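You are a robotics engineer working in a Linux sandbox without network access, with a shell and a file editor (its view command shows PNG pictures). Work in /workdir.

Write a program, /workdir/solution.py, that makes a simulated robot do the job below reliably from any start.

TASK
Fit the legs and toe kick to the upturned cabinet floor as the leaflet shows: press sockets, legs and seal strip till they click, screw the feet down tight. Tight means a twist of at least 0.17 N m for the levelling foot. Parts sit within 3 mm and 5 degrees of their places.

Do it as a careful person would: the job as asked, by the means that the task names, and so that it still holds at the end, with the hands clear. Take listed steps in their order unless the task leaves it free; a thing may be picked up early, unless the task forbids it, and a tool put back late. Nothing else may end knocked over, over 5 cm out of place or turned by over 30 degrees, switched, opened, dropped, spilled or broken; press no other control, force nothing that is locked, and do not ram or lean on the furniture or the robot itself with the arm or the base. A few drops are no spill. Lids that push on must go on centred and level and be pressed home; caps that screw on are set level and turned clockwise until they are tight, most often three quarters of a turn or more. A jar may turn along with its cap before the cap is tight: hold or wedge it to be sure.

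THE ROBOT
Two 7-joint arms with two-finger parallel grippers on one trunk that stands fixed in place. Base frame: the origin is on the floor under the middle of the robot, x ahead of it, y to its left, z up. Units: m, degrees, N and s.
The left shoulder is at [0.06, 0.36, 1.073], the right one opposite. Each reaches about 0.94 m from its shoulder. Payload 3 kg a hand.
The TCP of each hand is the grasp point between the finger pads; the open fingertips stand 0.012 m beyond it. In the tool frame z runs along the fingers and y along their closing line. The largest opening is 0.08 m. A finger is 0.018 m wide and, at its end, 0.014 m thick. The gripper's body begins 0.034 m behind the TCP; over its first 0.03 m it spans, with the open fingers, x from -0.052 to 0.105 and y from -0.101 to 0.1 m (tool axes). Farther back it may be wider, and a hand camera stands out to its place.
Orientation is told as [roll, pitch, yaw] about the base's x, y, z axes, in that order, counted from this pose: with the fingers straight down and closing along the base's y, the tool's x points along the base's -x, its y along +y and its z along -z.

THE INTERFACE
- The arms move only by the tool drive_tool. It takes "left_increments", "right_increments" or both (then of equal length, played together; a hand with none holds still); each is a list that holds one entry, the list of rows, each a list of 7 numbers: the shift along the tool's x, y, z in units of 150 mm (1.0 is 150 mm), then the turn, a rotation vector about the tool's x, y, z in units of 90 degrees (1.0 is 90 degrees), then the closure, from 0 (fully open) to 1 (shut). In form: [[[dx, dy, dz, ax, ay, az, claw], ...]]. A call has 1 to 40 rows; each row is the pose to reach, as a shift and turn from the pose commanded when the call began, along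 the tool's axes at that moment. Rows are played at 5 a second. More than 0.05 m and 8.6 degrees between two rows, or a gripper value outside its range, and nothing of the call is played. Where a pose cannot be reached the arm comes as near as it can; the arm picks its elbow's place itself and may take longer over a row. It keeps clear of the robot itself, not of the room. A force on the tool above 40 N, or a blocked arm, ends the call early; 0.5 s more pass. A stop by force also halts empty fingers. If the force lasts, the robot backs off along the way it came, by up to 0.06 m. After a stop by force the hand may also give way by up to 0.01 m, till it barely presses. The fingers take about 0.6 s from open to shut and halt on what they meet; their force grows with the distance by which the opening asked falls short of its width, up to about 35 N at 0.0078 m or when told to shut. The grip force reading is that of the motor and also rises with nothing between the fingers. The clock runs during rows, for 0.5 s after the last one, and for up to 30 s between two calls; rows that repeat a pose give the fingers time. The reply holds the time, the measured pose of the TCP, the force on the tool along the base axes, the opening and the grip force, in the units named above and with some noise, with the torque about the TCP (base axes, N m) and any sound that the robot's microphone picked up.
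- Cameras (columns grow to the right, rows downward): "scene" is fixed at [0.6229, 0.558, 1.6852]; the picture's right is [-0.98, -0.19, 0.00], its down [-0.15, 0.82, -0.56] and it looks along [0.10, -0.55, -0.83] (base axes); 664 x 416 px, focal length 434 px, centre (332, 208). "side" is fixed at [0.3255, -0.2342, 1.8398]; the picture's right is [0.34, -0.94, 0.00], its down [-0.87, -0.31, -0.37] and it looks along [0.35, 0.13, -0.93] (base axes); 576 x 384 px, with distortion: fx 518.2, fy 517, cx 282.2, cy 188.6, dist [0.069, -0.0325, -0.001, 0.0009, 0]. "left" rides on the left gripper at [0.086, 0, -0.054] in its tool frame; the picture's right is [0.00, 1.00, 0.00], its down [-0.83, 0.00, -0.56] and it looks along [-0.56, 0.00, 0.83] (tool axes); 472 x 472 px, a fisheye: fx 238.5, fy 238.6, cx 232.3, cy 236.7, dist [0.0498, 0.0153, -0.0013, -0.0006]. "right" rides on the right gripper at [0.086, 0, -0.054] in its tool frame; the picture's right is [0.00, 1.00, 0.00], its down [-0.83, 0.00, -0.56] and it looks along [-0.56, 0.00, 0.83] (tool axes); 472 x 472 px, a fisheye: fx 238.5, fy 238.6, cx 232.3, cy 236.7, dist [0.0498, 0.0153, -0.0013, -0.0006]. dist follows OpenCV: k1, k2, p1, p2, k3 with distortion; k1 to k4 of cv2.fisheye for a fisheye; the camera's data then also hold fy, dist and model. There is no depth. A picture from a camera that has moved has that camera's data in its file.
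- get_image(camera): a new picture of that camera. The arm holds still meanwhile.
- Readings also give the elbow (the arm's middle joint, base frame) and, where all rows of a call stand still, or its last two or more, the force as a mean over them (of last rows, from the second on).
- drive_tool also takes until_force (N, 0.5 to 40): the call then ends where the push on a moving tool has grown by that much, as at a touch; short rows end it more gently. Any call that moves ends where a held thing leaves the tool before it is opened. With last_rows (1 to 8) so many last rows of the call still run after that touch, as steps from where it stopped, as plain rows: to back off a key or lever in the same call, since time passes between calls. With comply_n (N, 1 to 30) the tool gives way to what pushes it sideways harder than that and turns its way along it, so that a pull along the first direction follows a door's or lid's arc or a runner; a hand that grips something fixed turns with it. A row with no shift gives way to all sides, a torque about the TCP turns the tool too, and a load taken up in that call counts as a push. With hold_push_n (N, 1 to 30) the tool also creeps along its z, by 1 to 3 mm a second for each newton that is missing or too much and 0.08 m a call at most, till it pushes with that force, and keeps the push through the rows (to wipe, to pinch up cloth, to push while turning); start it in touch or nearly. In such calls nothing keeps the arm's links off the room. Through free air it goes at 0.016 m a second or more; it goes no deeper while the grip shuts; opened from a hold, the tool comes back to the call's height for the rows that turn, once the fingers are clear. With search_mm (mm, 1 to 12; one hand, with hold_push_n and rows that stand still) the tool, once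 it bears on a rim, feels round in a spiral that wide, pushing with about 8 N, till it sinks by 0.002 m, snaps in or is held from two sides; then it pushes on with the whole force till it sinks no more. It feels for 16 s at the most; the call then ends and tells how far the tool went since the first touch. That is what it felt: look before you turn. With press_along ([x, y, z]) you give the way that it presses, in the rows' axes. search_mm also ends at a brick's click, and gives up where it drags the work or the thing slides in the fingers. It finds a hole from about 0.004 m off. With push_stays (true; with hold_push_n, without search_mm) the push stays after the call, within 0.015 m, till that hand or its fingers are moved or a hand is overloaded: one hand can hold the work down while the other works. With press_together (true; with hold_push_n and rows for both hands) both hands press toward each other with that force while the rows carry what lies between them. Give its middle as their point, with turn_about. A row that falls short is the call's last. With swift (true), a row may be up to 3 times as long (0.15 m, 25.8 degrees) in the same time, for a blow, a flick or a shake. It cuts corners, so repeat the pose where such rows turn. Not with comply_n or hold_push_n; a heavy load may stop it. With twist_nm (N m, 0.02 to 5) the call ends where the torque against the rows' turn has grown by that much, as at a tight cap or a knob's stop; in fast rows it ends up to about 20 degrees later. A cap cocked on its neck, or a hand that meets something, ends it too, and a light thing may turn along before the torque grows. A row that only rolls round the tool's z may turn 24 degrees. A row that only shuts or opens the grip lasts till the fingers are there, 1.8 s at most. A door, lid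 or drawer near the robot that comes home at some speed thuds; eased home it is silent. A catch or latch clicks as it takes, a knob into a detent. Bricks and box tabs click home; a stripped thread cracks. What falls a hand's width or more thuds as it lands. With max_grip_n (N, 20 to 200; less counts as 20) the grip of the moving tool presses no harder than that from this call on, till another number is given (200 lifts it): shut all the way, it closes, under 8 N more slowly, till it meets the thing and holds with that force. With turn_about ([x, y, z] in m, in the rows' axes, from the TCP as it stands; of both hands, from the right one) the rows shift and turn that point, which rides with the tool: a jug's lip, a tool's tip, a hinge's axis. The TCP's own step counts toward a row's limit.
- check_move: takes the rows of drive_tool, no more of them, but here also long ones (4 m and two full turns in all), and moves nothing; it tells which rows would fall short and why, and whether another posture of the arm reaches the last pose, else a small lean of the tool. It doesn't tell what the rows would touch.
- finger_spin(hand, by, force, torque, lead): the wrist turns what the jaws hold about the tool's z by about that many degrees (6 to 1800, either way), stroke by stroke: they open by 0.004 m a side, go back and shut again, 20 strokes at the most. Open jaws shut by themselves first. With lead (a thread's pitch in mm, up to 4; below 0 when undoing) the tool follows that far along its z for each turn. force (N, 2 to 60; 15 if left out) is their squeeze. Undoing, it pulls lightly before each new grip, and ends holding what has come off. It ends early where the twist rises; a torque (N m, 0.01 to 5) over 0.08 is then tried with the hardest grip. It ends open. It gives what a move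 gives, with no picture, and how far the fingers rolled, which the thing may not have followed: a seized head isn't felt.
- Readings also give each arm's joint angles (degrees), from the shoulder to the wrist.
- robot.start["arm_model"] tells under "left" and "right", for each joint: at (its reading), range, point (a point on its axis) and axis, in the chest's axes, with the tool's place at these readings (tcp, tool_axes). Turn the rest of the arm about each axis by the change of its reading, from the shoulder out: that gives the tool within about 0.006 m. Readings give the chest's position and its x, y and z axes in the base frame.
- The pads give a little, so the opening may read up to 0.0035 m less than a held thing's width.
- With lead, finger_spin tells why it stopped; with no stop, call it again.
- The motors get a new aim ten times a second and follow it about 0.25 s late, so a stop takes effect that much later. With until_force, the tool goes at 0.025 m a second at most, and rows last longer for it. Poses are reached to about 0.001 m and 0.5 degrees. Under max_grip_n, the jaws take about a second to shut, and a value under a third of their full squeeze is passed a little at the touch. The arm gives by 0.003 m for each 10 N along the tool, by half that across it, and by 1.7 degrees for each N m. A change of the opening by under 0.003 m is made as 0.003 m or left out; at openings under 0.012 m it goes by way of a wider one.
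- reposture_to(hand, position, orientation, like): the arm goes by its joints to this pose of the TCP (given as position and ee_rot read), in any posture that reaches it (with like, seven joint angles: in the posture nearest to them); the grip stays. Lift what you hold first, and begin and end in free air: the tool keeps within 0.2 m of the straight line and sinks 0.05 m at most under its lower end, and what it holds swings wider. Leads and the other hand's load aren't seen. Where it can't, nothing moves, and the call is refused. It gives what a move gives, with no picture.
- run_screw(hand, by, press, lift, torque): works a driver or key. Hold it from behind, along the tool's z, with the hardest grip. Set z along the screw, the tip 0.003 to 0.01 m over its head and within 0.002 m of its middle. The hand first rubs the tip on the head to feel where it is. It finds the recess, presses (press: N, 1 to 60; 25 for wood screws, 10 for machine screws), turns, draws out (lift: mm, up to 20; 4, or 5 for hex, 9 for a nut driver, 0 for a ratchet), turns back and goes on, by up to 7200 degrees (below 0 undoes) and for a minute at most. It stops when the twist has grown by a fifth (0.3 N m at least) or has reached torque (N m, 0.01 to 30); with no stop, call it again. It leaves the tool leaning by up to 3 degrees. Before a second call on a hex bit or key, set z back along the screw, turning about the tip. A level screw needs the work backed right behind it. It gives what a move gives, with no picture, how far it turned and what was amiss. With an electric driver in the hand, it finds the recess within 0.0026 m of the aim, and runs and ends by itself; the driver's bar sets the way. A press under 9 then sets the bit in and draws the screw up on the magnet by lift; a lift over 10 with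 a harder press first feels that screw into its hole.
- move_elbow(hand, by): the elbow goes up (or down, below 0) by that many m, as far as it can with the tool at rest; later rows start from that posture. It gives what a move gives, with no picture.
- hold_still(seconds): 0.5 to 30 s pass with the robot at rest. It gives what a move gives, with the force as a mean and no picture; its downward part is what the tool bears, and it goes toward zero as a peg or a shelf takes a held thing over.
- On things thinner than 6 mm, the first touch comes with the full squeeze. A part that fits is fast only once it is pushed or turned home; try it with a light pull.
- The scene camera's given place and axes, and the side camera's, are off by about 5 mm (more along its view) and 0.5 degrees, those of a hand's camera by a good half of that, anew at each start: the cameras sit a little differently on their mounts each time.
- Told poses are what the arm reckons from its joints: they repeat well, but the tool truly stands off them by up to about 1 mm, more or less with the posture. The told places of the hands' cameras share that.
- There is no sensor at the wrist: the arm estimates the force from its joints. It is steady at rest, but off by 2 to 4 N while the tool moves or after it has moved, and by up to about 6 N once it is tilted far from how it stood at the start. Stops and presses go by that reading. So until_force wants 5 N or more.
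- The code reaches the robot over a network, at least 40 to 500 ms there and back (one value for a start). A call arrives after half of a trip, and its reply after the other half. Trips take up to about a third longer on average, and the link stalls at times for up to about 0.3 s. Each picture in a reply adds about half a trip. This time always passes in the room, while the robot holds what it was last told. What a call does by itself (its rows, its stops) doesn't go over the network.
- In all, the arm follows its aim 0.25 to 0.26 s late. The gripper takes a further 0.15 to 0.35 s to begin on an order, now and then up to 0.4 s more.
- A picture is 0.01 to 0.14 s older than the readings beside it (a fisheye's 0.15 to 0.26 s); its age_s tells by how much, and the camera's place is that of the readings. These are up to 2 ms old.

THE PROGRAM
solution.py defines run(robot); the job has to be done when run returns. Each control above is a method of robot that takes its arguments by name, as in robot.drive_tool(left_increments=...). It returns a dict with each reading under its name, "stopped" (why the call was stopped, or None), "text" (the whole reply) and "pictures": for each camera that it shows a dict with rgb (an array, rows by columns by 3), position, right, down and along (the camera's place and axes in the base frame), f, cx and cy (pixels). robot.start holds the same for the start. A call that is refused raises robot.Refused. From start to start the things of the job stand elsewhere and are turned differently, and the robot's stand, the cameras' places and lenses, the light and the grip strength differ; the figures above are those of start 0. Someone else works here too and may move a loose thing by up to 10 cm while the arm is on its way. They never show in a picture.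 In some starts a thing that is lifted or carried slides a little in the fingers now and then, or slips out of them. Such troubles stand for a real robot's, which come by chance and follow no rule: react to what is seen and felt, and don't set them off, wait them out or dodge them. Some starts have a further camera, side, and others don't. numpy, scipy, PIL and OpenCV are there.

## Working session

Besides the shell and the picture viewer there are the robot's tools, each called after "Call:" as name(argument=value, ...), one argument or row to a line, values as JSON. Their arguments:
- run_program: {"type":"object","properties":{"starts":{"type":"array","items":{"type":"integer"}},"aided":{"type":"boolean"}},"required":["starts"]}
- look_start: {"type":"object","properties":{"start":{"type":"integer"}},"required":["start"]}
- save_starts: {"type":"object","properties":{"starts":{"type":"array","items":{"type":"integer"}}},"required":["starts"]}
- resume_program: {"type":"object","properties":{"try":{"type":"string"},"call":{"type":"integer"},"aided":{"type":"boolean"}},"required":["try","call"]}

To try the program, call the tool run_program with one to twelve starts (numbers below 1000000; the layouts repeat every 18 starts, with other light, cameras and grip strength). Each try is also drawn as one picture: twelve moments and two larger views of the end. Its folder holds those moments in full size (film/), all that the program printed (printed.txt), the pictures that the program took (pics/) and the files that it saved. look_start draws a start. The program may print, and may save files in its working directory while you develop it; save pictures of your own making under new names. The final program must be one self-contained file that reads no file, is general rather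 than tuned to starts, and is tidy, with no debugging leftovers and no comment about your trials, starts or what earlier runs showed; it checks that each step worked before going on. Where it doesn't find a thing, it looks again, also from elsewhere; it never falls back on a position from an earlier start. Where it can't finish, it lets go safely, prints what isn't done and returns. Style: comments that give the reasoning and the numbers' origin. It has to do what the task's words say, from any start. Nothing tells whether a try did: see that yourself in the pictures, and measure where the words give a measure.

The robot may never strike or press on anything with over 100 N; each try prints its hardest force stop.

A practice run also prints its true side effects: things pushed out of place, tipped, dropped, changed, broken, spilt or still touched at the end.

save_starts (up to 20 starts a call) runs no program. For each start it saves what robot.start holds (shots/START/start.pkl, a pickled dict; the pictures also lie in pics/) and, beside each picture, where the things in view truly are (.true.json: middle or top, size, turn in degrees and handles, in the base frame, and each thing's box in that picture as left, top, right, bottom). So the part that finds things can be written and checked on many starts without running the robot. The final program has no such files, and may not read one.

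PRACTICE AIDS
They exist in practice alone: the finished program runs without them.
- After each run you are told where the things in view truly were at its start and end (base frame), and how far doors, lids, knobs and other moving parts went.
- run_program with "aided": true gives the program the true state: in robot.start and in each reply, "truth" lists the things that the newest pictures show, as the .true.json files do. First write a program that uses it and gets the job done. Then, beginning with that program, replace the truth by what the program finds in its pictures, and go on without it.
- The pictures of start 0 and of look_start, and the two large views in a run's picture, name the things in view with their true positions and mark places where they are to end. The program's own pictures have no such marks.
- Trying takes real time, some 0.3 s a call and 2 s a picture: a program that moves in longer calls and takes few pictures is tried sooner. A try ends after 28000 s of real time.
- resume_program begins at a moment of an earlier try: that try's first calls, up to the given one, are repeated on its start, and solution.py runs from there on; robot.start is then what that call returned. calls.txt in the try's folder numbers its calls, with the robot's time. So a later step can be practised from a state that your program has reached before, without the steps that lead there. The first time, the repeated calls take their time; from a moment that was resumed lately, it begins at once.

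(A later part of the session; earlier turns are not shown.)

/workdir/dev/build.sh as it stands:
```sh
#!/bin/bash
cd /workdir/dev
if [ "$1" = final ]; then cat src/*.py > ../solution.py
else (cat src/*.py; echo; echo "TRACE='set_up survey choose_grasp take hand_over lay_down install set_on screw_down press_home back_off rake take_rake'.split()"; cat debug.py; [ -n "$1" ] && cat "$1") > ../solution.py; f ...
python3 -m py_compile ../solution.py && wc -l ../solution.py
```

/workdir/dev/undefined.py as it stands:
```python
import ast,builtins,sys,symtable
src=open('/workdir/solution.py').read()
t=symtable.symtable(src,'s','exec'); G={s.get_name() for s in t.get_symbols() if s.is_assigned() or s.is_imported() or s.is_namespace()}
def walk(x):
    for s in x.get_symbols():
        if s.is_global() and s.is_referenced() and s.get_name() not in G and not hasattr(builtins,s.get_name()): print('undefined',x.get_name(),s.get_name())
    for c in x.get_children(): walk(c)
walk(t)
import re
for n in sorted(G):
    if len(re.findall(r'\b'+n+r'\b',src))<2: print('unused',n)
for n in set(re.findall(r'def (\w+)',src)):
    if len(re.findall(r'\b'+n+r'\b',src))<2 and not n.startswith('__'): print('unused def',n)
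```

```bash
cd /workdir/dev; ./build.sh; python3 undefined.py | head; wc -l src/*; awk 'length>110{print FILENAME": "FNR}' src/* | head -20; ls /workdir | head -30; ls /workdir/runs 2>/dev/null | tail -15
```

```text
2298 ../solution.py
unused _restore
unused os
unused def _restore
    11 src/00_header.py
   212 src/10_geometry.py
   118 src/20_parts.py
   264 src/30_vision.py
   339 src/35_search.py
   244 src/40_arm.py
   415 src/50_world.py
   575 src/60_job.py
  2178 total
src/35_search.py: 202
src/35_search.py: 211
src/35_search.py: 220
__pycache__
dev
pics
runs
shots
solution.py
start0
summ.py
v
047_start56
048_start56
049_start60
050_start65
050_start66
050_start69
050_start70
050_start71
050_start72
050_start73
050_start74
050_start75
050_start76
050_start77
050_start78
```

```bash
cd /workdir/dev; cat src/00_header* src/10_geometry* src/20_parts*
```

```text
"""Fits sockets, legs, toe kick, feet and seal strip to the upturned cabinet floor, in the leaflet's order.

Only the hands' cameras are used. They are calibrated on the panel's peg holes, the parts are found by
colour, and their poses are measured by fitting the outlines of simple models to the edges in the pictures.

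The job goes on in small steps, each chosen from what is then held and known: take a part, hand it over or
lay it down to get a better hold, rake it in if it lies out of reach, fit it. Every step is checked: a part
is looked at before it is gripped and again in the jaws, a push fit has to click, the toe kick has to sink
to the panel, and a foot has to hold against the twist and be seen on its seat. A step that fails raises
Trouble; the hands then back off, what has gone astray is looked for, and the next step is chosen anew.
"""
import contextlib
import copy
import dataclasses
import functools
import itertools

import cv2
import numpy as np
from scipy.ndimage import maximum_filter1d, uniform_filter
from scipy.optimize import differential_evolution, least_squares
from scipy.spatial import ConvexHull, cKDTree
from scipy.spatial.transform import Rotation

# ---------------------------------------------------------------------------------------------
# Geometry. A pose is a 4 x 4 matrix; lengths are in metres and angles in degrees.
# ---------------------------------------------------------------------------------------------
MM = 0.001
X, Y, Z = np.eye(3)


def shift(offset):
    pose = np.eye(4)
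    pose[:3, 3] = offset
    return pose


def spin(axis, degrees, about=(0, 0, 0)):
    """A turn round an axis through a point."""
    pose = np.eye(4)
    pose[:3, :3] = cv2.Rodrigues(np.radians(degrees) * np.asarray(axis, float))[0]
    pose[:3, 3] = about - pose[:3, :3] @ about
    return pose


def inverse(pose):
    return np.linalg.inv(pose)


def apply(pose, points):
    return np.asarray(points) @ pose[:3, :3].T + pose[:3, 3]


def place(pose):
    return pose[:3, 3].copy()


def norm(vectors):
    return np.linalg.norm(vectors, axis=-1)


def unit(vectors):
    return vectors / (norm(vectors)[..., None] + 1e-12)


def wrap(degrees, period=360):
    return (degrees + period / 2) % period - period / 2


def bearing(vector):
    """Its direction as seen from above."""
    return np.degrees(np.arctan2(vector[1], vector[0]))


def angle(a, b):
    return np.degrees(np.arccos(np.clip(unit(a) @ unit(b), -1, 1)))


def rotation_vector(pose):
    return Rotation.from_matrix(pose[:3, :3]).as_rotvec(degrees=True)


def swing(a, b, about=(0, 0, 0)):
    """The shortest turn that takes direction a to direction b."""
    return spin(unit(np.cross(a, b)), angle(a, b), about)


def nudge(step, about=(0, 0, 0)):
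    """Six numbers, a shift and a rotation vector, as a pose."""
    return shift(step[:3]) @ spin(step[3:], 1, about)


def apart(a, b):
    """How far two poses are from each other, in metres and in degrees."""
    return norm(place(a) - place(b)), norm(rotation_vector(inverse(a) @ b))


class Solid:
    """The convex hull of some points (mm). Every shape is made of a few of these."""

    def __init__(self, points):
        points = np.asarray(points, float) * MM
        hull = ConvexHull(points)
        self.corners, self.centre = points[hull.vertices], points[hull.vertices].mean(0)
        self.facets, self.facet_planes = points[hull.simplices], hull.equations
        planes = np.unique(hull.equations.round(7), axis=0)
        self.normals, self.offsets = planes[:, :3], -planes[:, 3]
        self.neighbours, self.radius = hull.neighbors, norm(self.corners - self.centre).max()

    def may_hide(self, eye, other):
        """A quick test: do the balls round the two overlap, as seen from the eye?"""
        a, b = self.centre - eye, other.centre - eye
        far_a, far_b = (a @ a) ** 0.5, (b @ b) ** 0.5
        between = a / far_a - b / far_b
        return (between @ between) ** 0.5 < 1.5 * (self.radius / far_a + other.radius / far_b)

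    def gap(self, points):
        """Distance from the outside, a little too small off the edges; below 0 inside."""
        return (points @ self.normals.T - self.offsets).max(-1)

    def entry(self, eye, points, grow):
        """Where each ray from the eye (or its own eye) enters; 1 is at its point, a miss infinite."""
        slope = (points - eye) @ self.normals.T + 1e-12
        reach = (self.offsets + grow - eye @ self.normals.T) / slope
        enter = np.where(slope < 0, reach, 0).max(-1)
        leave = np.where(slope > 0, reach, np.inf).min(-1)
        return np.where(enter < leave, enter, np.inf)

    def rim(self, eye, spacing):
        """Points on the edges between facets seen and unseen, and the way out at each."""
        seen = self.facet_planes @ np.r_[eye, 1] > 0
        facet, opposite = np.nonzero(seen[:, None] & ~seen[self.neighbours])
        start = self.facets[facet, (opposite + 1) % 3]
        run = self.facets[facet, (opposite + 2) % 3] - start
        ends = np.cumsum(norm(run))
        marks = np.arange(spacing / 2, norm(run).sum(), spacing)
        edge = np.searchsorted(ends, marks)
        points = start[edge] + run[edge] * (1 - (ends[edge] - marks) / norm(run)[edge])[:, None]
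        out = unit(np.cross(points - eye, run[edge]))
        return points, out * np.sign(((points - self.centre) * out).sum(1))[:, None]

    @functools.cache
    def skin(self, spacing):
        """Points all over the surface, about one to a cube of that size, and the corners."""
        points = []
        for facet in self.facets:
            count = int(2 * norm(facet - facet[[1, 2, 0]]).max() / spacing) + 1
            i, j = np.triu_indices(count + 1)
            points.append(np.c_[i, j - i, count - j] / count @ facet)
        points = np.concatenate(points)
        outer_first = points[np.argsort(-norm(points - self.centre))]
        _, first = np.unique((outer_first / spacing).round(), axis=0, return_index=True)
        return outer_first[first]


def box(x, y, z, chamfer=0):
    """Each of x, y and z is a range, or the half width of a centred one."""
    ranges = np.array([r if np.ndim(r) else (-r, r) for r in (x, y, z)], float)
    inner = ranges + [chamfer, -chamfer]
    return Solid([corner for axis in np.eye(3, dtype=bool)
                  for corner in itertools.product(*np.where(axis[:, None], ranges, inner))])


def lathe(*profile, x=0, y=0, sides=36):
    """A body of revolution about z, from (radius, height) pairs."""
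    turn = np.arange(sides) * 2 * np.pi / sides
    return Solid([(x + r * np.cos(t), y + r * np.sin(t), z) for r, z in profile for t in turn])


class Thing:
    """Solids at a pose. A part also has its Kind and, in the jaws, the Grip by which it is held."""

    def __init__(self, solids, pose, kind=None, grip=None):
        self.solids, self.pose, self.kind, self.grip = solids, pose, kind, grip
        self.corners = np.concatenate([solid.corners for solid in solids])
        self.local_centre = (self.corners.min(0) + self.corners.max(0)) / 2
        self.radius = norm(self.corners - self.local_centre).max()

    @property
    def centre(self):
        return apply(self.pose, self.local_centre)

    def at(self, pose):
        twin = copy.copy(self)
        twin.pose = pose
        return twin

    def heights(self):
        """Of its lowest and its highest point."""
        z = apply(self.pose, self.corners)[:, 2]
        return z.min(), z.max()

    def gap(self, points, within):
        """The least distance to any of the points, or `within` if that is less."""
        near = apply(inverse(self.pose), points[norm(points - self.centre) < self.radius + within])
        return min(solid.gap(near).min(initial=within) for solid in self.solids)

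    def entry(self, eye, points, grow=0.0):
        back = inverse(self.pose)
        eye, points = apply(back, eye), apply(back, points)
        return np.min([solid.entry(eye, points, grow) for solid in self.solids], axis=0)

    def outline(self, eye, spacing):
        """Points on the silhouette as seen from the eye, and the way out at each."""
        eye = apply(inverse(self.pose), eye)
        rims = []
        for solid in self.solids:
            points, out = solid.rim(eye, spacing)
            free = np.ones(len(points), bool)
            for other in self.solids:
                if other is not solid and other.may_hide(eye, solid):
                    free &= np.isinf(other.entry(eye, points + 0.2 * MM * out, 0))
            rims.append((points[free], out[free]))
        points, out = (np.concatenate(column) for column in zip(*rims))
        return apply(self.pose, points), out @ self.pose[:3, :3].T

    def skin(self, spacing):
        return apply(self.pose, np.concatenate([solid.skin(spacing) for solid in self.solids]))

    def core(self):
        """Points well inside the main solid."""
        main = self.solids[0]
        return apply(self.pose, 0.7 * main.skin(6 * MM) + 0.3 * main.centre)


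# ---------------------------------------------------------------------------------------------
# The parts, the cabinet floor and the hand. All sizes (mm) are measured from close pictures.
# A part's frame has its origin at the middle of its underside, as it stands when fitted.
# ---------------------------------------------------------------------------------------------
@dataclasses.dataclass(eq=False)
class Grip:
    """A way for the jaws to hold a part."""
    width: float        # between the jaws
    handles: list       # places for the pads' middle
    run: np.ndarray     # how far from there they may be, either way, if need be
    across: np.ndarray  # the line along which the jaws close
    step: int = 360     # all this repeats after such a turn about z; 15 stands for a round place


@dataclasses.dataclass(eq=False)
class Kind:
    name: str
    count: int
    solids: list        # the main one comes first
    period: int         # it fits the same after this turn about z; 0: after any turn
    shade: tuple        # least and most brightness, as a share of the bench's
    seat: float         # height of its origin over the panel once fitted
    entry: float        # how far above that it first meets what takes it
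    bears: float        # and how far above that it rests till it is pressed or screwed home
    rests: list         # the turns from upright in which it lies still on a flat top, upright first
    grips: list         # the one by which it is fitted comes first
    delivered: int = 0  # the rest in which it is laid out

    def at(self, pose, grip=None):
        return Thing(self.solids, pose, self, grip or self.grips[0])

    def resting(self, rest, spot, yaw=0):
        """The part lying so, with its middle over a spot of the ground."""
        thing = self.at(spin(Z, yaw) @ rest)
        return thing.at(shift(spot - thing.centre * [1, 1, 0] - thing.heights()[0] * Z) @ thing.pose)


PEGS = list(itertools.product((-16, 16), repeat=2))     # under a socket's plate
CLIP_X, CLIP_Y = 95, 38                                 # the clips' middles, along the toe kick and off it


def clip(x):
    """One of the toe kick's C-shaped clips, with its stem and its plate."""
    ring = [Solid([(x + r * np.cos(t), CLIP_Y + r * np.sin(t), z) for r in (16.8, 19.7)
                   for t in np.radians([start, start + 19]) for z in (44, 56)])
            for start in range(47, 313, 19)]
    return ring + [box((x - 6, x + 6), (8, 20), (44, 56)), box((x - 19, x + 19), (8, 10), (36, 63))]


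# The slanting rests follow from the sizes: plate and collar, stem and disc, edge and clips.
SOCKET = Kind('socket', 4, [box(25.5, 25.5, (10.5, 17.7), 1.4), lathe((20.4, 15), (20.4, 40))]
              + [lathe((3.3, 0), (4.3, 2), (4.3, 11), x=x, y=y, sides=8) for x, y in PEGS],
              period=90, shade=(0, 1.0), seat=-10, entry=10, bears=2,
              rests=[spin(Y, turn) for turn in (0, 102, 180)],
              grips=[Grip(40.5, [30 * Z], 8 * Z, Y, 15), Grip(51, [12 * Z, (-14, 0, 13)], 8 * X, Y, 90)])
# A lying leg is taken near its plain end, which leaves room for the other hand; one that lies
# crosswise at the edge of the arm's reach, from end to end.
LEG = Kind('leg', 4, [lathe((14.4, 0), (16.1, 1.7), (16.1, 58.8), (13.4, 62.2)),
                      lathe((10.7, 61), (10.7, 73), (9.7, 74))],
           period=0, shade=(0.5, 5), seat=8, entry=22, bears=2.5,
           rests=[spin(Y, turn) for turn in (0, 90)], delivered=1,
           grips=[Grip(32, [49 * Z], 10 * Z, Y, 15), Grip(32, [16 * Z], 25 * Z, Y, 10),
                  Grip(74, [37 * Z], 0 * Z, Z)])
# A foot is held by the rim of its disc, by its stem, or from end to end.
FOOT = Kind('foot', 4, [lathe((25.2, 19), (25.4, 30.6), (24.8, 32)),
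                        lathe((14.7, 0), (15.6, 0.9), (15.6, 20))],
            period=0, shade=(0, 1.3), seat=70, entry=12, bears=9,
            rests=[spin(Y, turn) for turn in (0, 62, 90, 180)],
            grips=[Grip(50, [26 * Z], 4 * Z, Y, 15), Grip(31, [6 * Z], 3 * Z, Y, 15),
                   Grip(32, [(12, 0, 16)], 4 * X, Z, 90)])
# The toe kick is held by its top edge, across the middle of a clip, or by its bottom edge.
BOARD = Kind('toe kick', 1, [box(134, 8, (0, 80))] + clip(CLIP_X) + clip(-CLIP_X),
             period=360, shade=(0.3, 6), seat=0, entry=38, bears=0,
             rests=[spin(X, turn) for turn in (0, -41.5, 90)],
             grips=[Grip(16, [63 * Z, 66 * Z], 70 * X, Y),
                    Grip(41, [(x, CLIP_Y, 50) for x in (CLIP_X, -CLIP_X)], 2 * Z, X),
                    Grip(16, [15 * Z], 110 * X, Y)])
# The strip is taken off its middle: the camera then sees an end, and so any slide.
STRIP = Kind('seal strip', 1, [box(134, 10.3, (0, 13)), box(134, 1.5, (12, 21))],
             period=180, shade=(0.3, 4), seat=70.3, entry=10.5, bears=2,
             rests=[spin(X, turn) for turn in (0, 90)],
             grips=[Grip(20.5, [(40, 0, 9), (-40, 0, 9)], 80 * X, Y),
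                    Grip(21, [(40, 0, 10.5), (-40, 0, 10.5)], 80 * X, Z)])
KINDS = [SOCKET, LEG, BOARD, FOOT, STRIP]       # in the leaflet's order
# The far stations come first, so that a leaning hand never has to reach over a taller part.
STEPS = [(kind, station) for kind in KINDS for station in (range(4) if kind.count > 1 else [None])]

# The panel's frame: origin at the middle of its top, x away from its front edge. A station is the
# place for a socket, with its leg and foot. Four blocks on the bench hold the panel's corners.
PANEL = [box(125, 134, (-18, 0))]
STATIONS = np.array([(86, 95, 0), (86, -95, 0), (-44, 95, 0), (-44, -95, 0)]) * MM
HOLES = np.array([station + np.array([x, y, 0]) * MM for station in STATIONS for x, y in PEGS])
HOLE = [lathe((4.7, -0.1), (4.7, 0), sides=24)]
CORNER_BLOCKS = [box(sorted((85 * x, 140 * x)), sorted((95 * y, 149 * y)), (-18, -3))
                 for x in (1, -1) for y in (1, -1)]

# The leaflet's stand is a wedge; its origin is at the middle of its front edge.
LEAFLET = [Solid([(x, y, z) for x, z in ((0, 0), (193, 0), (193, 265)) for y in (-210, 210)])]


@functools.cache
def hand_solids(opening):
    """The hand in the tool frame at an opening in whole mm, from the gripper's data and pictures of
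    it. The first five solids, fingers and body, are those that its own camera sees."""
    half = opening / 2
    solids = []
    for side in (1, -1):
        solids.append(box(9, sorted((side * half, side * (half + 14))), (-5, 12.5)))
        solids.append(Solid([(x, side * (half + y), z) for x in (-11, 11)
                             for y, z in ((0, -5), (14, -5), (27, -20), (27, -34), (0, -34))]))
    body = Solid([(side * x, y, z) for side in (1, -1) for y in (-102, 102)
                  for x, z in ((21, -34), (33, -100))])
    plug, camera, stay = (box((-52, -25), 17, (-80, -45)), box((74, 108), 16, (-85, -48)),
                          box((30, 80), 10, (-100, -70)))
    wrist, knob = lathe((48, -260), (48, -100), sides=16), box(95, 28, (-150, -115))
    return solids + [body, plug, camera, stay, wrist, knob]
```

```bash
cd /workdir/dev; cat src/30_vision* 
```

```text
# ---------------------------------------------------------------------------------------------
# Seeing. Parts are found by colour and then measured by fitting their outlines to the edges.
# ---------------------------------------------------------------------------------------------
CAMERA = shift([0.086, 0, -0.054]) @ spin(Y, -34.2) @ spin(Z, 90)      # in the tool frame, as told


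def sample(image, pixels):
    """The image's values at an array of places (column, row) between its pixels."""
    shape = pixels.shape[:-1] + image.shape[2:]
    if pixels.size == 0:
        return np.zeros(shape)
    flat = pixels.reshape(-1, pixels.shape[-2] if pixels.ndim > 2 else 1, 2)
    return cv2.remap(image, flat.astype(np.float32), None, cv2.INTER_LINEAR).reshape(shape)


def ramp(values, zero, one):
    """A soft threshold: 0 up to one value, 1 from the other on."""
    return np.clip((values - zero) / (one - zero), 0, 1)


class View:
    """One picture of a hand's fisheye camera. `mount` corrects how that sits on the tool."""

    def __init__(self, picture, mount, tool, opening):
        self.told = tool @ CAMERA
        self.remount(mount)
        self.focal = np.array([picture['f'], picture['fy']])
        self.middle = np.array([picture['cx'], picture['cy']])
        self.lens = np.r_[picture['dist'][::-1], 1]
        self.rgb = np.asarray(picture['rgb'], np.float32)
        # The body and the fingers hide things; the camera's own housing does not.
        self.hand = Thing(hand_solids(round(opening / MM))[:5], tool)
        red, green, blue = cv2.split(cv2.GaussianBlur(self.rgb, (0, 0), 0.8))
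        bright = (red + green + blue) / 3
        warm = np.log((red + 2) / (blue + 8))       # the unequal offsets make black count as cold
        tint = np.log((green + 6) ** 2 / (red + 6) / (blue + 6)) / 2
        # Colours count from the brown bench's, which takes out exposure and cast. Then white and
        # grey have a warmth of -0.45 or less, and the green toe kick alone has a tint above 0.
        brown = (red > 1.22 * blue) & (tint > 0.05) & (bright > 12)
        if brown.sum() < 300:
            brown = warm >= np.percentile(warm, 99.8)
        self.bright = bright / max(np.median(bright[brown]), 1)
        self.warm = warm - np.median(warm[brown])
        self.green = ramp(tint - np.median(tint[brown]), 0, 0.06) * ramp(self.warm, -0.12, -0.27)
        # Edges are sought in the logarithms of red, green and blue, and in the warmth.
        tone = np.log(cv2.GaussianBlur(self.rgb, (0, 0), 0.6) + 12)
        self.tone = np.dstack([tone, 1.5 * (tone[..., 0] - tone[..., 2])])

    def remount(self, mount):
        self.pose = self.told @ nudge(mount)
        self.eye = place(self.pose)

    def pixels(self, points):
        """Where the points are in the picture, by OpenCV's fisheye model."""
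        ray = (points - self.eye) @ self.pose[:3, :3]
        off = np.hypot(ray[..., 0], ray[..., 1]) + 1e-12
        theta = np.arctan2(off, ray[..., 2])
        scale = theta * np.polyval(self.lens, np.minimum(theta, 1.5) ** 2) / off
        return ray[..., :2] * scale[..., None] * self.focal + self.middle

    def shows(self, points, others=()):
        """Which points lie inside the picture's circle (61 degrees) and are hidden by nothing."""
        pixels = self.pixels(points)
        size = np.array(self.bright.shape[::-1])
        seen = ((pixels > 4) & (pixels < size - 5)).all(-1)
        seen &= norm((pixels - self.middle) / self.focal) < 1.06
        seen &= self.hand.entry(self.eye, points, 1.2 * MM) > 1
        for other in others:
            seen &= other.entry(self.eye, points, 1.5 * MM) > 1
        return seen

    def onto(self, points, height):
        """Where the rays through the points meet a level plane."""
        rays = points - self.eye
        return self.eye + rays * ((height - self.eye[2]) / np.minimum(rays[..., 2:], -1e-3))


def grid(low, high, height, pitch):
    """Points on a level plane between two corners."""
    x, y = np.meshgrid(np.arange(low[0], high[0], pitch), np.arange(low[1], high[1], pitch),
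                       indexing='ij')
    return np.dstack([x, y, np.full_like(x, height)])


def find_holes(view, middle, half):
    """The middles of round dark spots of a peg hole's size (9.4 mm) on a level plane."""
    pitch = 0.5 * MM
    points = grid(middle - half, middle + half, middle[2], pitch)
    flat = sample(view.rgb, view.pixels(points)).mean(2)
    surround = cv2.morphologyEx(cv2.GaussianBlur(flat, (0, 0), 1.5), cv2.MORPH_CLOSE,
                                cv2.getStructuringElement(cv2.MORPH_ELLIPSE, (33, 33)))
    dark = 1 - flat / (surround + 1)
    # Blur makes a far hole pale, so each spot is measured against its own darkest point.
    dark /= np.maximum(cv2.dilate(cv2.GaussianBlur(dark, (0, 0), 2), np.ones((31, 31))), 0.25)
    _, labels, stats, _ = cv2.connectedComponentsWithStats((dark > 0.55).astype(np.uint8))
    holes = []
    for label, (left, top, width, height, area) in enumerate(stats):
        # A hole is 19 cells wide, and a disc fills 0.79 of its box.
        if 13 <= min(width, height) and max(width, height) <= 28 and area > 0.62 * width * height:
            near = np.s_[max(top - 3, 0):top + height + 3, max(left - 3, 0):left + width + 3]
            weight = ramp(dark[near], 0.3, 0.75)
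            weight *= cv2.dilate((labels[near] == label).astype(np.uint8), np.ones((5, 5)))
            holes.append(np.tensordot(weight, points[near], 2) / weight.sum())
    holes = np.reshape(holes, (-1, 3))
    return holes[view.shows(holes)]


def pair_holes(holes, panel, within):
    """The holes that belong to the panel's pattern, and their numbers in it."""
    distances = norm(holes[:, None, :2] - apply(panel, HOLES)[:, :2])
    known = distances.min(1) < within
    return holes[known], distances.argmin(1)[known]


def match_panel(holes):
    """The pose of the panel, front toward the robot, that explains most holes, and how many."""
    best = None, 0
    for hole, mine, yaw in itertools.product(holes, HOLES, range(-30, 31, 2)):
        panel = shift(hole) @ spin(Z, yaw) @ shift(-mine)
        count = len(set(pair_holes(holes, panel, 6 * MM)[1]))
        if count > best[1]:
            best = panel, count
    return best


def calibrate(views, panel, height=None):
    """The camera's mount and the panel's pose that together explain the holes in all views, or None
    if they do not do so to a third of a pixel. The panel's height may be given."""
    sightings = []
    for view in views:      # the holes are 32 mm apart, so within 13 mm none is taken for the next
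        holes, numbers = pair_holes(find_holes(view, place(panel), 0.17), panel, 13 * MM)
        sightings.append((view, view.pixels(holes), HOLES[numbers]))

    def moved(x):
        rise = x[8] if height is None else height - panel[2, 3]
        return shift([x[6], x[7], rise]) @ panel @ spin(Z, x[9])

    def misfit(x):
        errors = []
        for view, pixels, holes in sightings:
            view.remount(x[:6])
            errors.append(view.pixels(apply(moved(x), holes)) - pixels)
        return np.concatenate(errors).ravel()

    if sum(len(pixels) >= 8 for _, pixels, _ in sightings) < 3:
        return None
    best = least_squares(misfit, np.zeros(10), x_scale=[MM] * 3 + [0.2] * 3 + [MM] * 3 + [0.2],
                         loss='soft_l1', f_scale=0.3)
    return (best.x[:6], moved(best.x)) if np.median(abs(misfit(best.x))) < 0.3 else None


def edge_offsets(view, things, others, window):
    """Seeks the picture's edges within a window (m) round the things' outlines. Returns the points in
    sight, how a shift of each moves it outward in the picture, how far out (pixels) its edge is, how
    clear that is, and the count of all points."""
    rims = []
    for thing in things:
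        spacing = max(norm(thing.centre - view.eye) / view.focal[0] * 3, thing.radius / 40)
        points, out = thing.outline(view.eye, spacing)
        seen = view.shows(points, [other for other in (*things, *others) if other is not thing])
        rims.append((points[seen], out[seen], len(points)))
    points, out = (np.concatenate([rim[i] for rim in rims]) for i in (0, 1))
    pixels = view.pixels(points)
    lens = np.stack([view.pixels(points + 1e-5 * axis) - pixels for axis in (X, Y, Z)], -1) / 1e-5
    along = np.einsum('nij,nj->ni', lens, np.cross(out, unit(points - view.eye)))
    normal = unit(along[:, ::-1] * [1, -1])
    rate = np.einsum('ni,nij->nj', normal, lens)        # pixels along the normal per metre moved
    reach = np.maximum(window * norm(rate), 1.5)[:, None]
    steps = np.arange(-14, 14.1, 0.5)
    profile = sample(view.tone, pixels[:, None] + steps[:, None] * normal[:, None])
    slope = norm(profile[:, 2:] - profile[:, :-2])
    steps = steps[1:-1]
    peak = (slope[:, 1:-1] >= slope[:, :-2]) & (slope[:, 1:-1] > slope[:, 2:])
    # Glints and shadows make edges too; the step from a part to the brown bench counts extra.
    warming = np.clip(profile[:, 4:, 3] - profile[:, :-4, 3], 0, 0.6)
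    near = np.maximum(1 - (steps[1:-1] / reach / 1.3) ** 2, 0)
    merit = (np.minimum(slope[:, 1:-1], 0.5) + warming) * peak * near
    best = merit.argmax(1) + 1
    rows = np.arange(len(best))
    weight = ramp(slope[rows, best], 0.06, 0.2) * (merit.max(1, initial=0) > 0)
    # Logarithms find an edge in light and shade alike, but pull a blurred one to its dark side.
    slope = norm(np.exp(profile[:, 2:, :3]) - np.exp(profile[:, :-2, :3]))
    close = np.clip(best[:, None] + np.arange(-2, 3), 1, len(steps) - 2)
    best = close[rows, slope[rows[:, None], close].argmax(1)]
    before, top, after = (slope[rows, best + i] for i in (-1, 0, 1))
    between = (before - after) / np.minimum(before - 2 * top + after, -1e-6)
    offset = steps[best] + 0.25 * np.clip(between, -1, 1)
    return points, rate, offset, weight, sum(rim[2] for rim in rims)


class Fit:
    """Moves a rigid group of things till their outlines lie on the edges in the views.

    `doubt` says how far (three shifts, three turns, in the pose `axes`) they may be off. The edges are
    sought within ever narrower `windows` (mm), and each round is a robust least-squares step.
    """

    def __init__(self, views, things, doubt, axes, others=(), windows=(5, 4, 3, 2, 1.2, 0.8)):
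        doubt, step = np.asarray(doubt, float), np.zeros(6)
        for window in windows:
            self.motion = axes @ nudge(step) @ inverse(axes)
            now = [thing.at(self.motion @ thing.pose) for thing in things]
            found = [edge_offsets(view, now, others, window * MM) for view in views]
            points, rate, offset, weight = (np.concatenate(c) for c in list(zip(*found))[:4])
            lever = np.cross(points - place(axes), rate)
            slopes = np.c_[rate @ axes[:3, :3], np.radians(lever @ axes[:3, :3])] * doubt
            so_far = np.divide(step, doubt, out=np.zeros(6), where=doubt > 0)
            change = np.zeros(6)
            scale = np.maximum(window * MM * norm(rate), 1.0)
            for tighten in (1, 0.6, 0.4, 0.3):
                # Neighbouring points err together, so each counts as good to a pixel only.
                trust = weight / (1 + ((offset - slopes @ change) / (scale * tighten)) ** 2) ** 2
                normal = slopes.T @ (slopes * trust[:, None]) + np.eye(6)
                change = np.linalg.solve(normal, slopes.T @ (trust * offset) - so_far)
            step = step + change * doubt
        self.step = step
        self.motion = axes @ nudge(step) @ inverse(axes)
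        self.spread = np.sqrt(np.diag(np.linalg.inv(normal))) * doubt
        # The share of the outline that is in sight, and the share of that which lies on an edge
        # to within a pixel or, close up, the 0.35 mm to which the shapes are known.
        self.seen = len(points) / sum(count for *_, count in found)
        close = abs(offset - slopes @ change) < np.maximum(0.35 * MM * norm(rate), 1.0)
        self.support = (weight * close).sum() / max(len(points), 1)


def fit_resting(views, thing, others, doubt=10 * MM):
    """Measures a thing that rests on something level: it can only slide and turn."""
    upright_round = thing.kind and thing.kind.period == 0 and abs(thing.pose[2, 2]) > 0.9
    # A wide search can be led astray by a shadow or a glint, so a narrow one competes with it.
    fit = max((Fit(views, [thing], [doubt, doubt, 0, 0, 0, 0 if upright_round else 15], shift(thing.centre),
                   others, windows) for windows in ((5, 4, 3, 2, 1.2, 0.8), (2, 1.2, 0.8))),
              key=lambda fit: fit.support)
    return thing.at(fit.motion @ thing.pose), fit


def fit_held(view, load, tool, others=()):
    """Measures a part in the fingers of the hand at `tool`, and tells the support for that.

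    The jaws leave it three ways to slip: along them, across them, and swivelling between the pads.
    One picture hardly tells its distance, so each such slip has to earn its way by a better fit.
    """
    roll = 2 if load.kind is SOCKET else 0.3        # a socket may also turn on its round collar
    swivel = 5 if load.radius < 0.1 else 1.5
    # The other hand's camera is off by what the two arms disagree: a millimetre or two.
    loose = 1 if apart(view.hand.pose, tool)[0] < MM else 3

    def fitted(across, down, turn):
        slip = np.array([across * MM, 0, down * MM, 0, turn, 0])
        guess = load.at(tool @ nudge(slip) @ inverse(tool) @ load.pose)
        doubt = np.array([1.2 * MM, 0.5 * MM, 1.2 * MM, 0.3, swivel / 5, roll]) * loose
        fit = Fit([view], [guess], doubt, tool, others, (2, 1.2, 0.8) if loose == 1 else (3, 2, 1.2, 0.8))
        size = norm((slip + fit.step) * [1 / MM, 0, 0.7 / MM, 0, 3.5 / swivel, 0])
        return fit.support - min(0.02 * size, 0.2), guess.at(fit.motion @ guess.pose), fit.support

    # The worse the unslipped part fits, the farther off the fit is started again.
    best = fitted(0, 0, 0)
    for doubtful, scale in ((0.9, 1), (0.6, 2.5)):
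        if best[0] < doubtful:
            slips = itertools.product((0, 3, -3), (0, 3.5, 7), (0, swivel, -swivel))
            best = max([best] + [fitted(*np.multiply(slip, scale)) for slip in slips],
                       key=lambda entry: entry[0])
    return best[1:]
```

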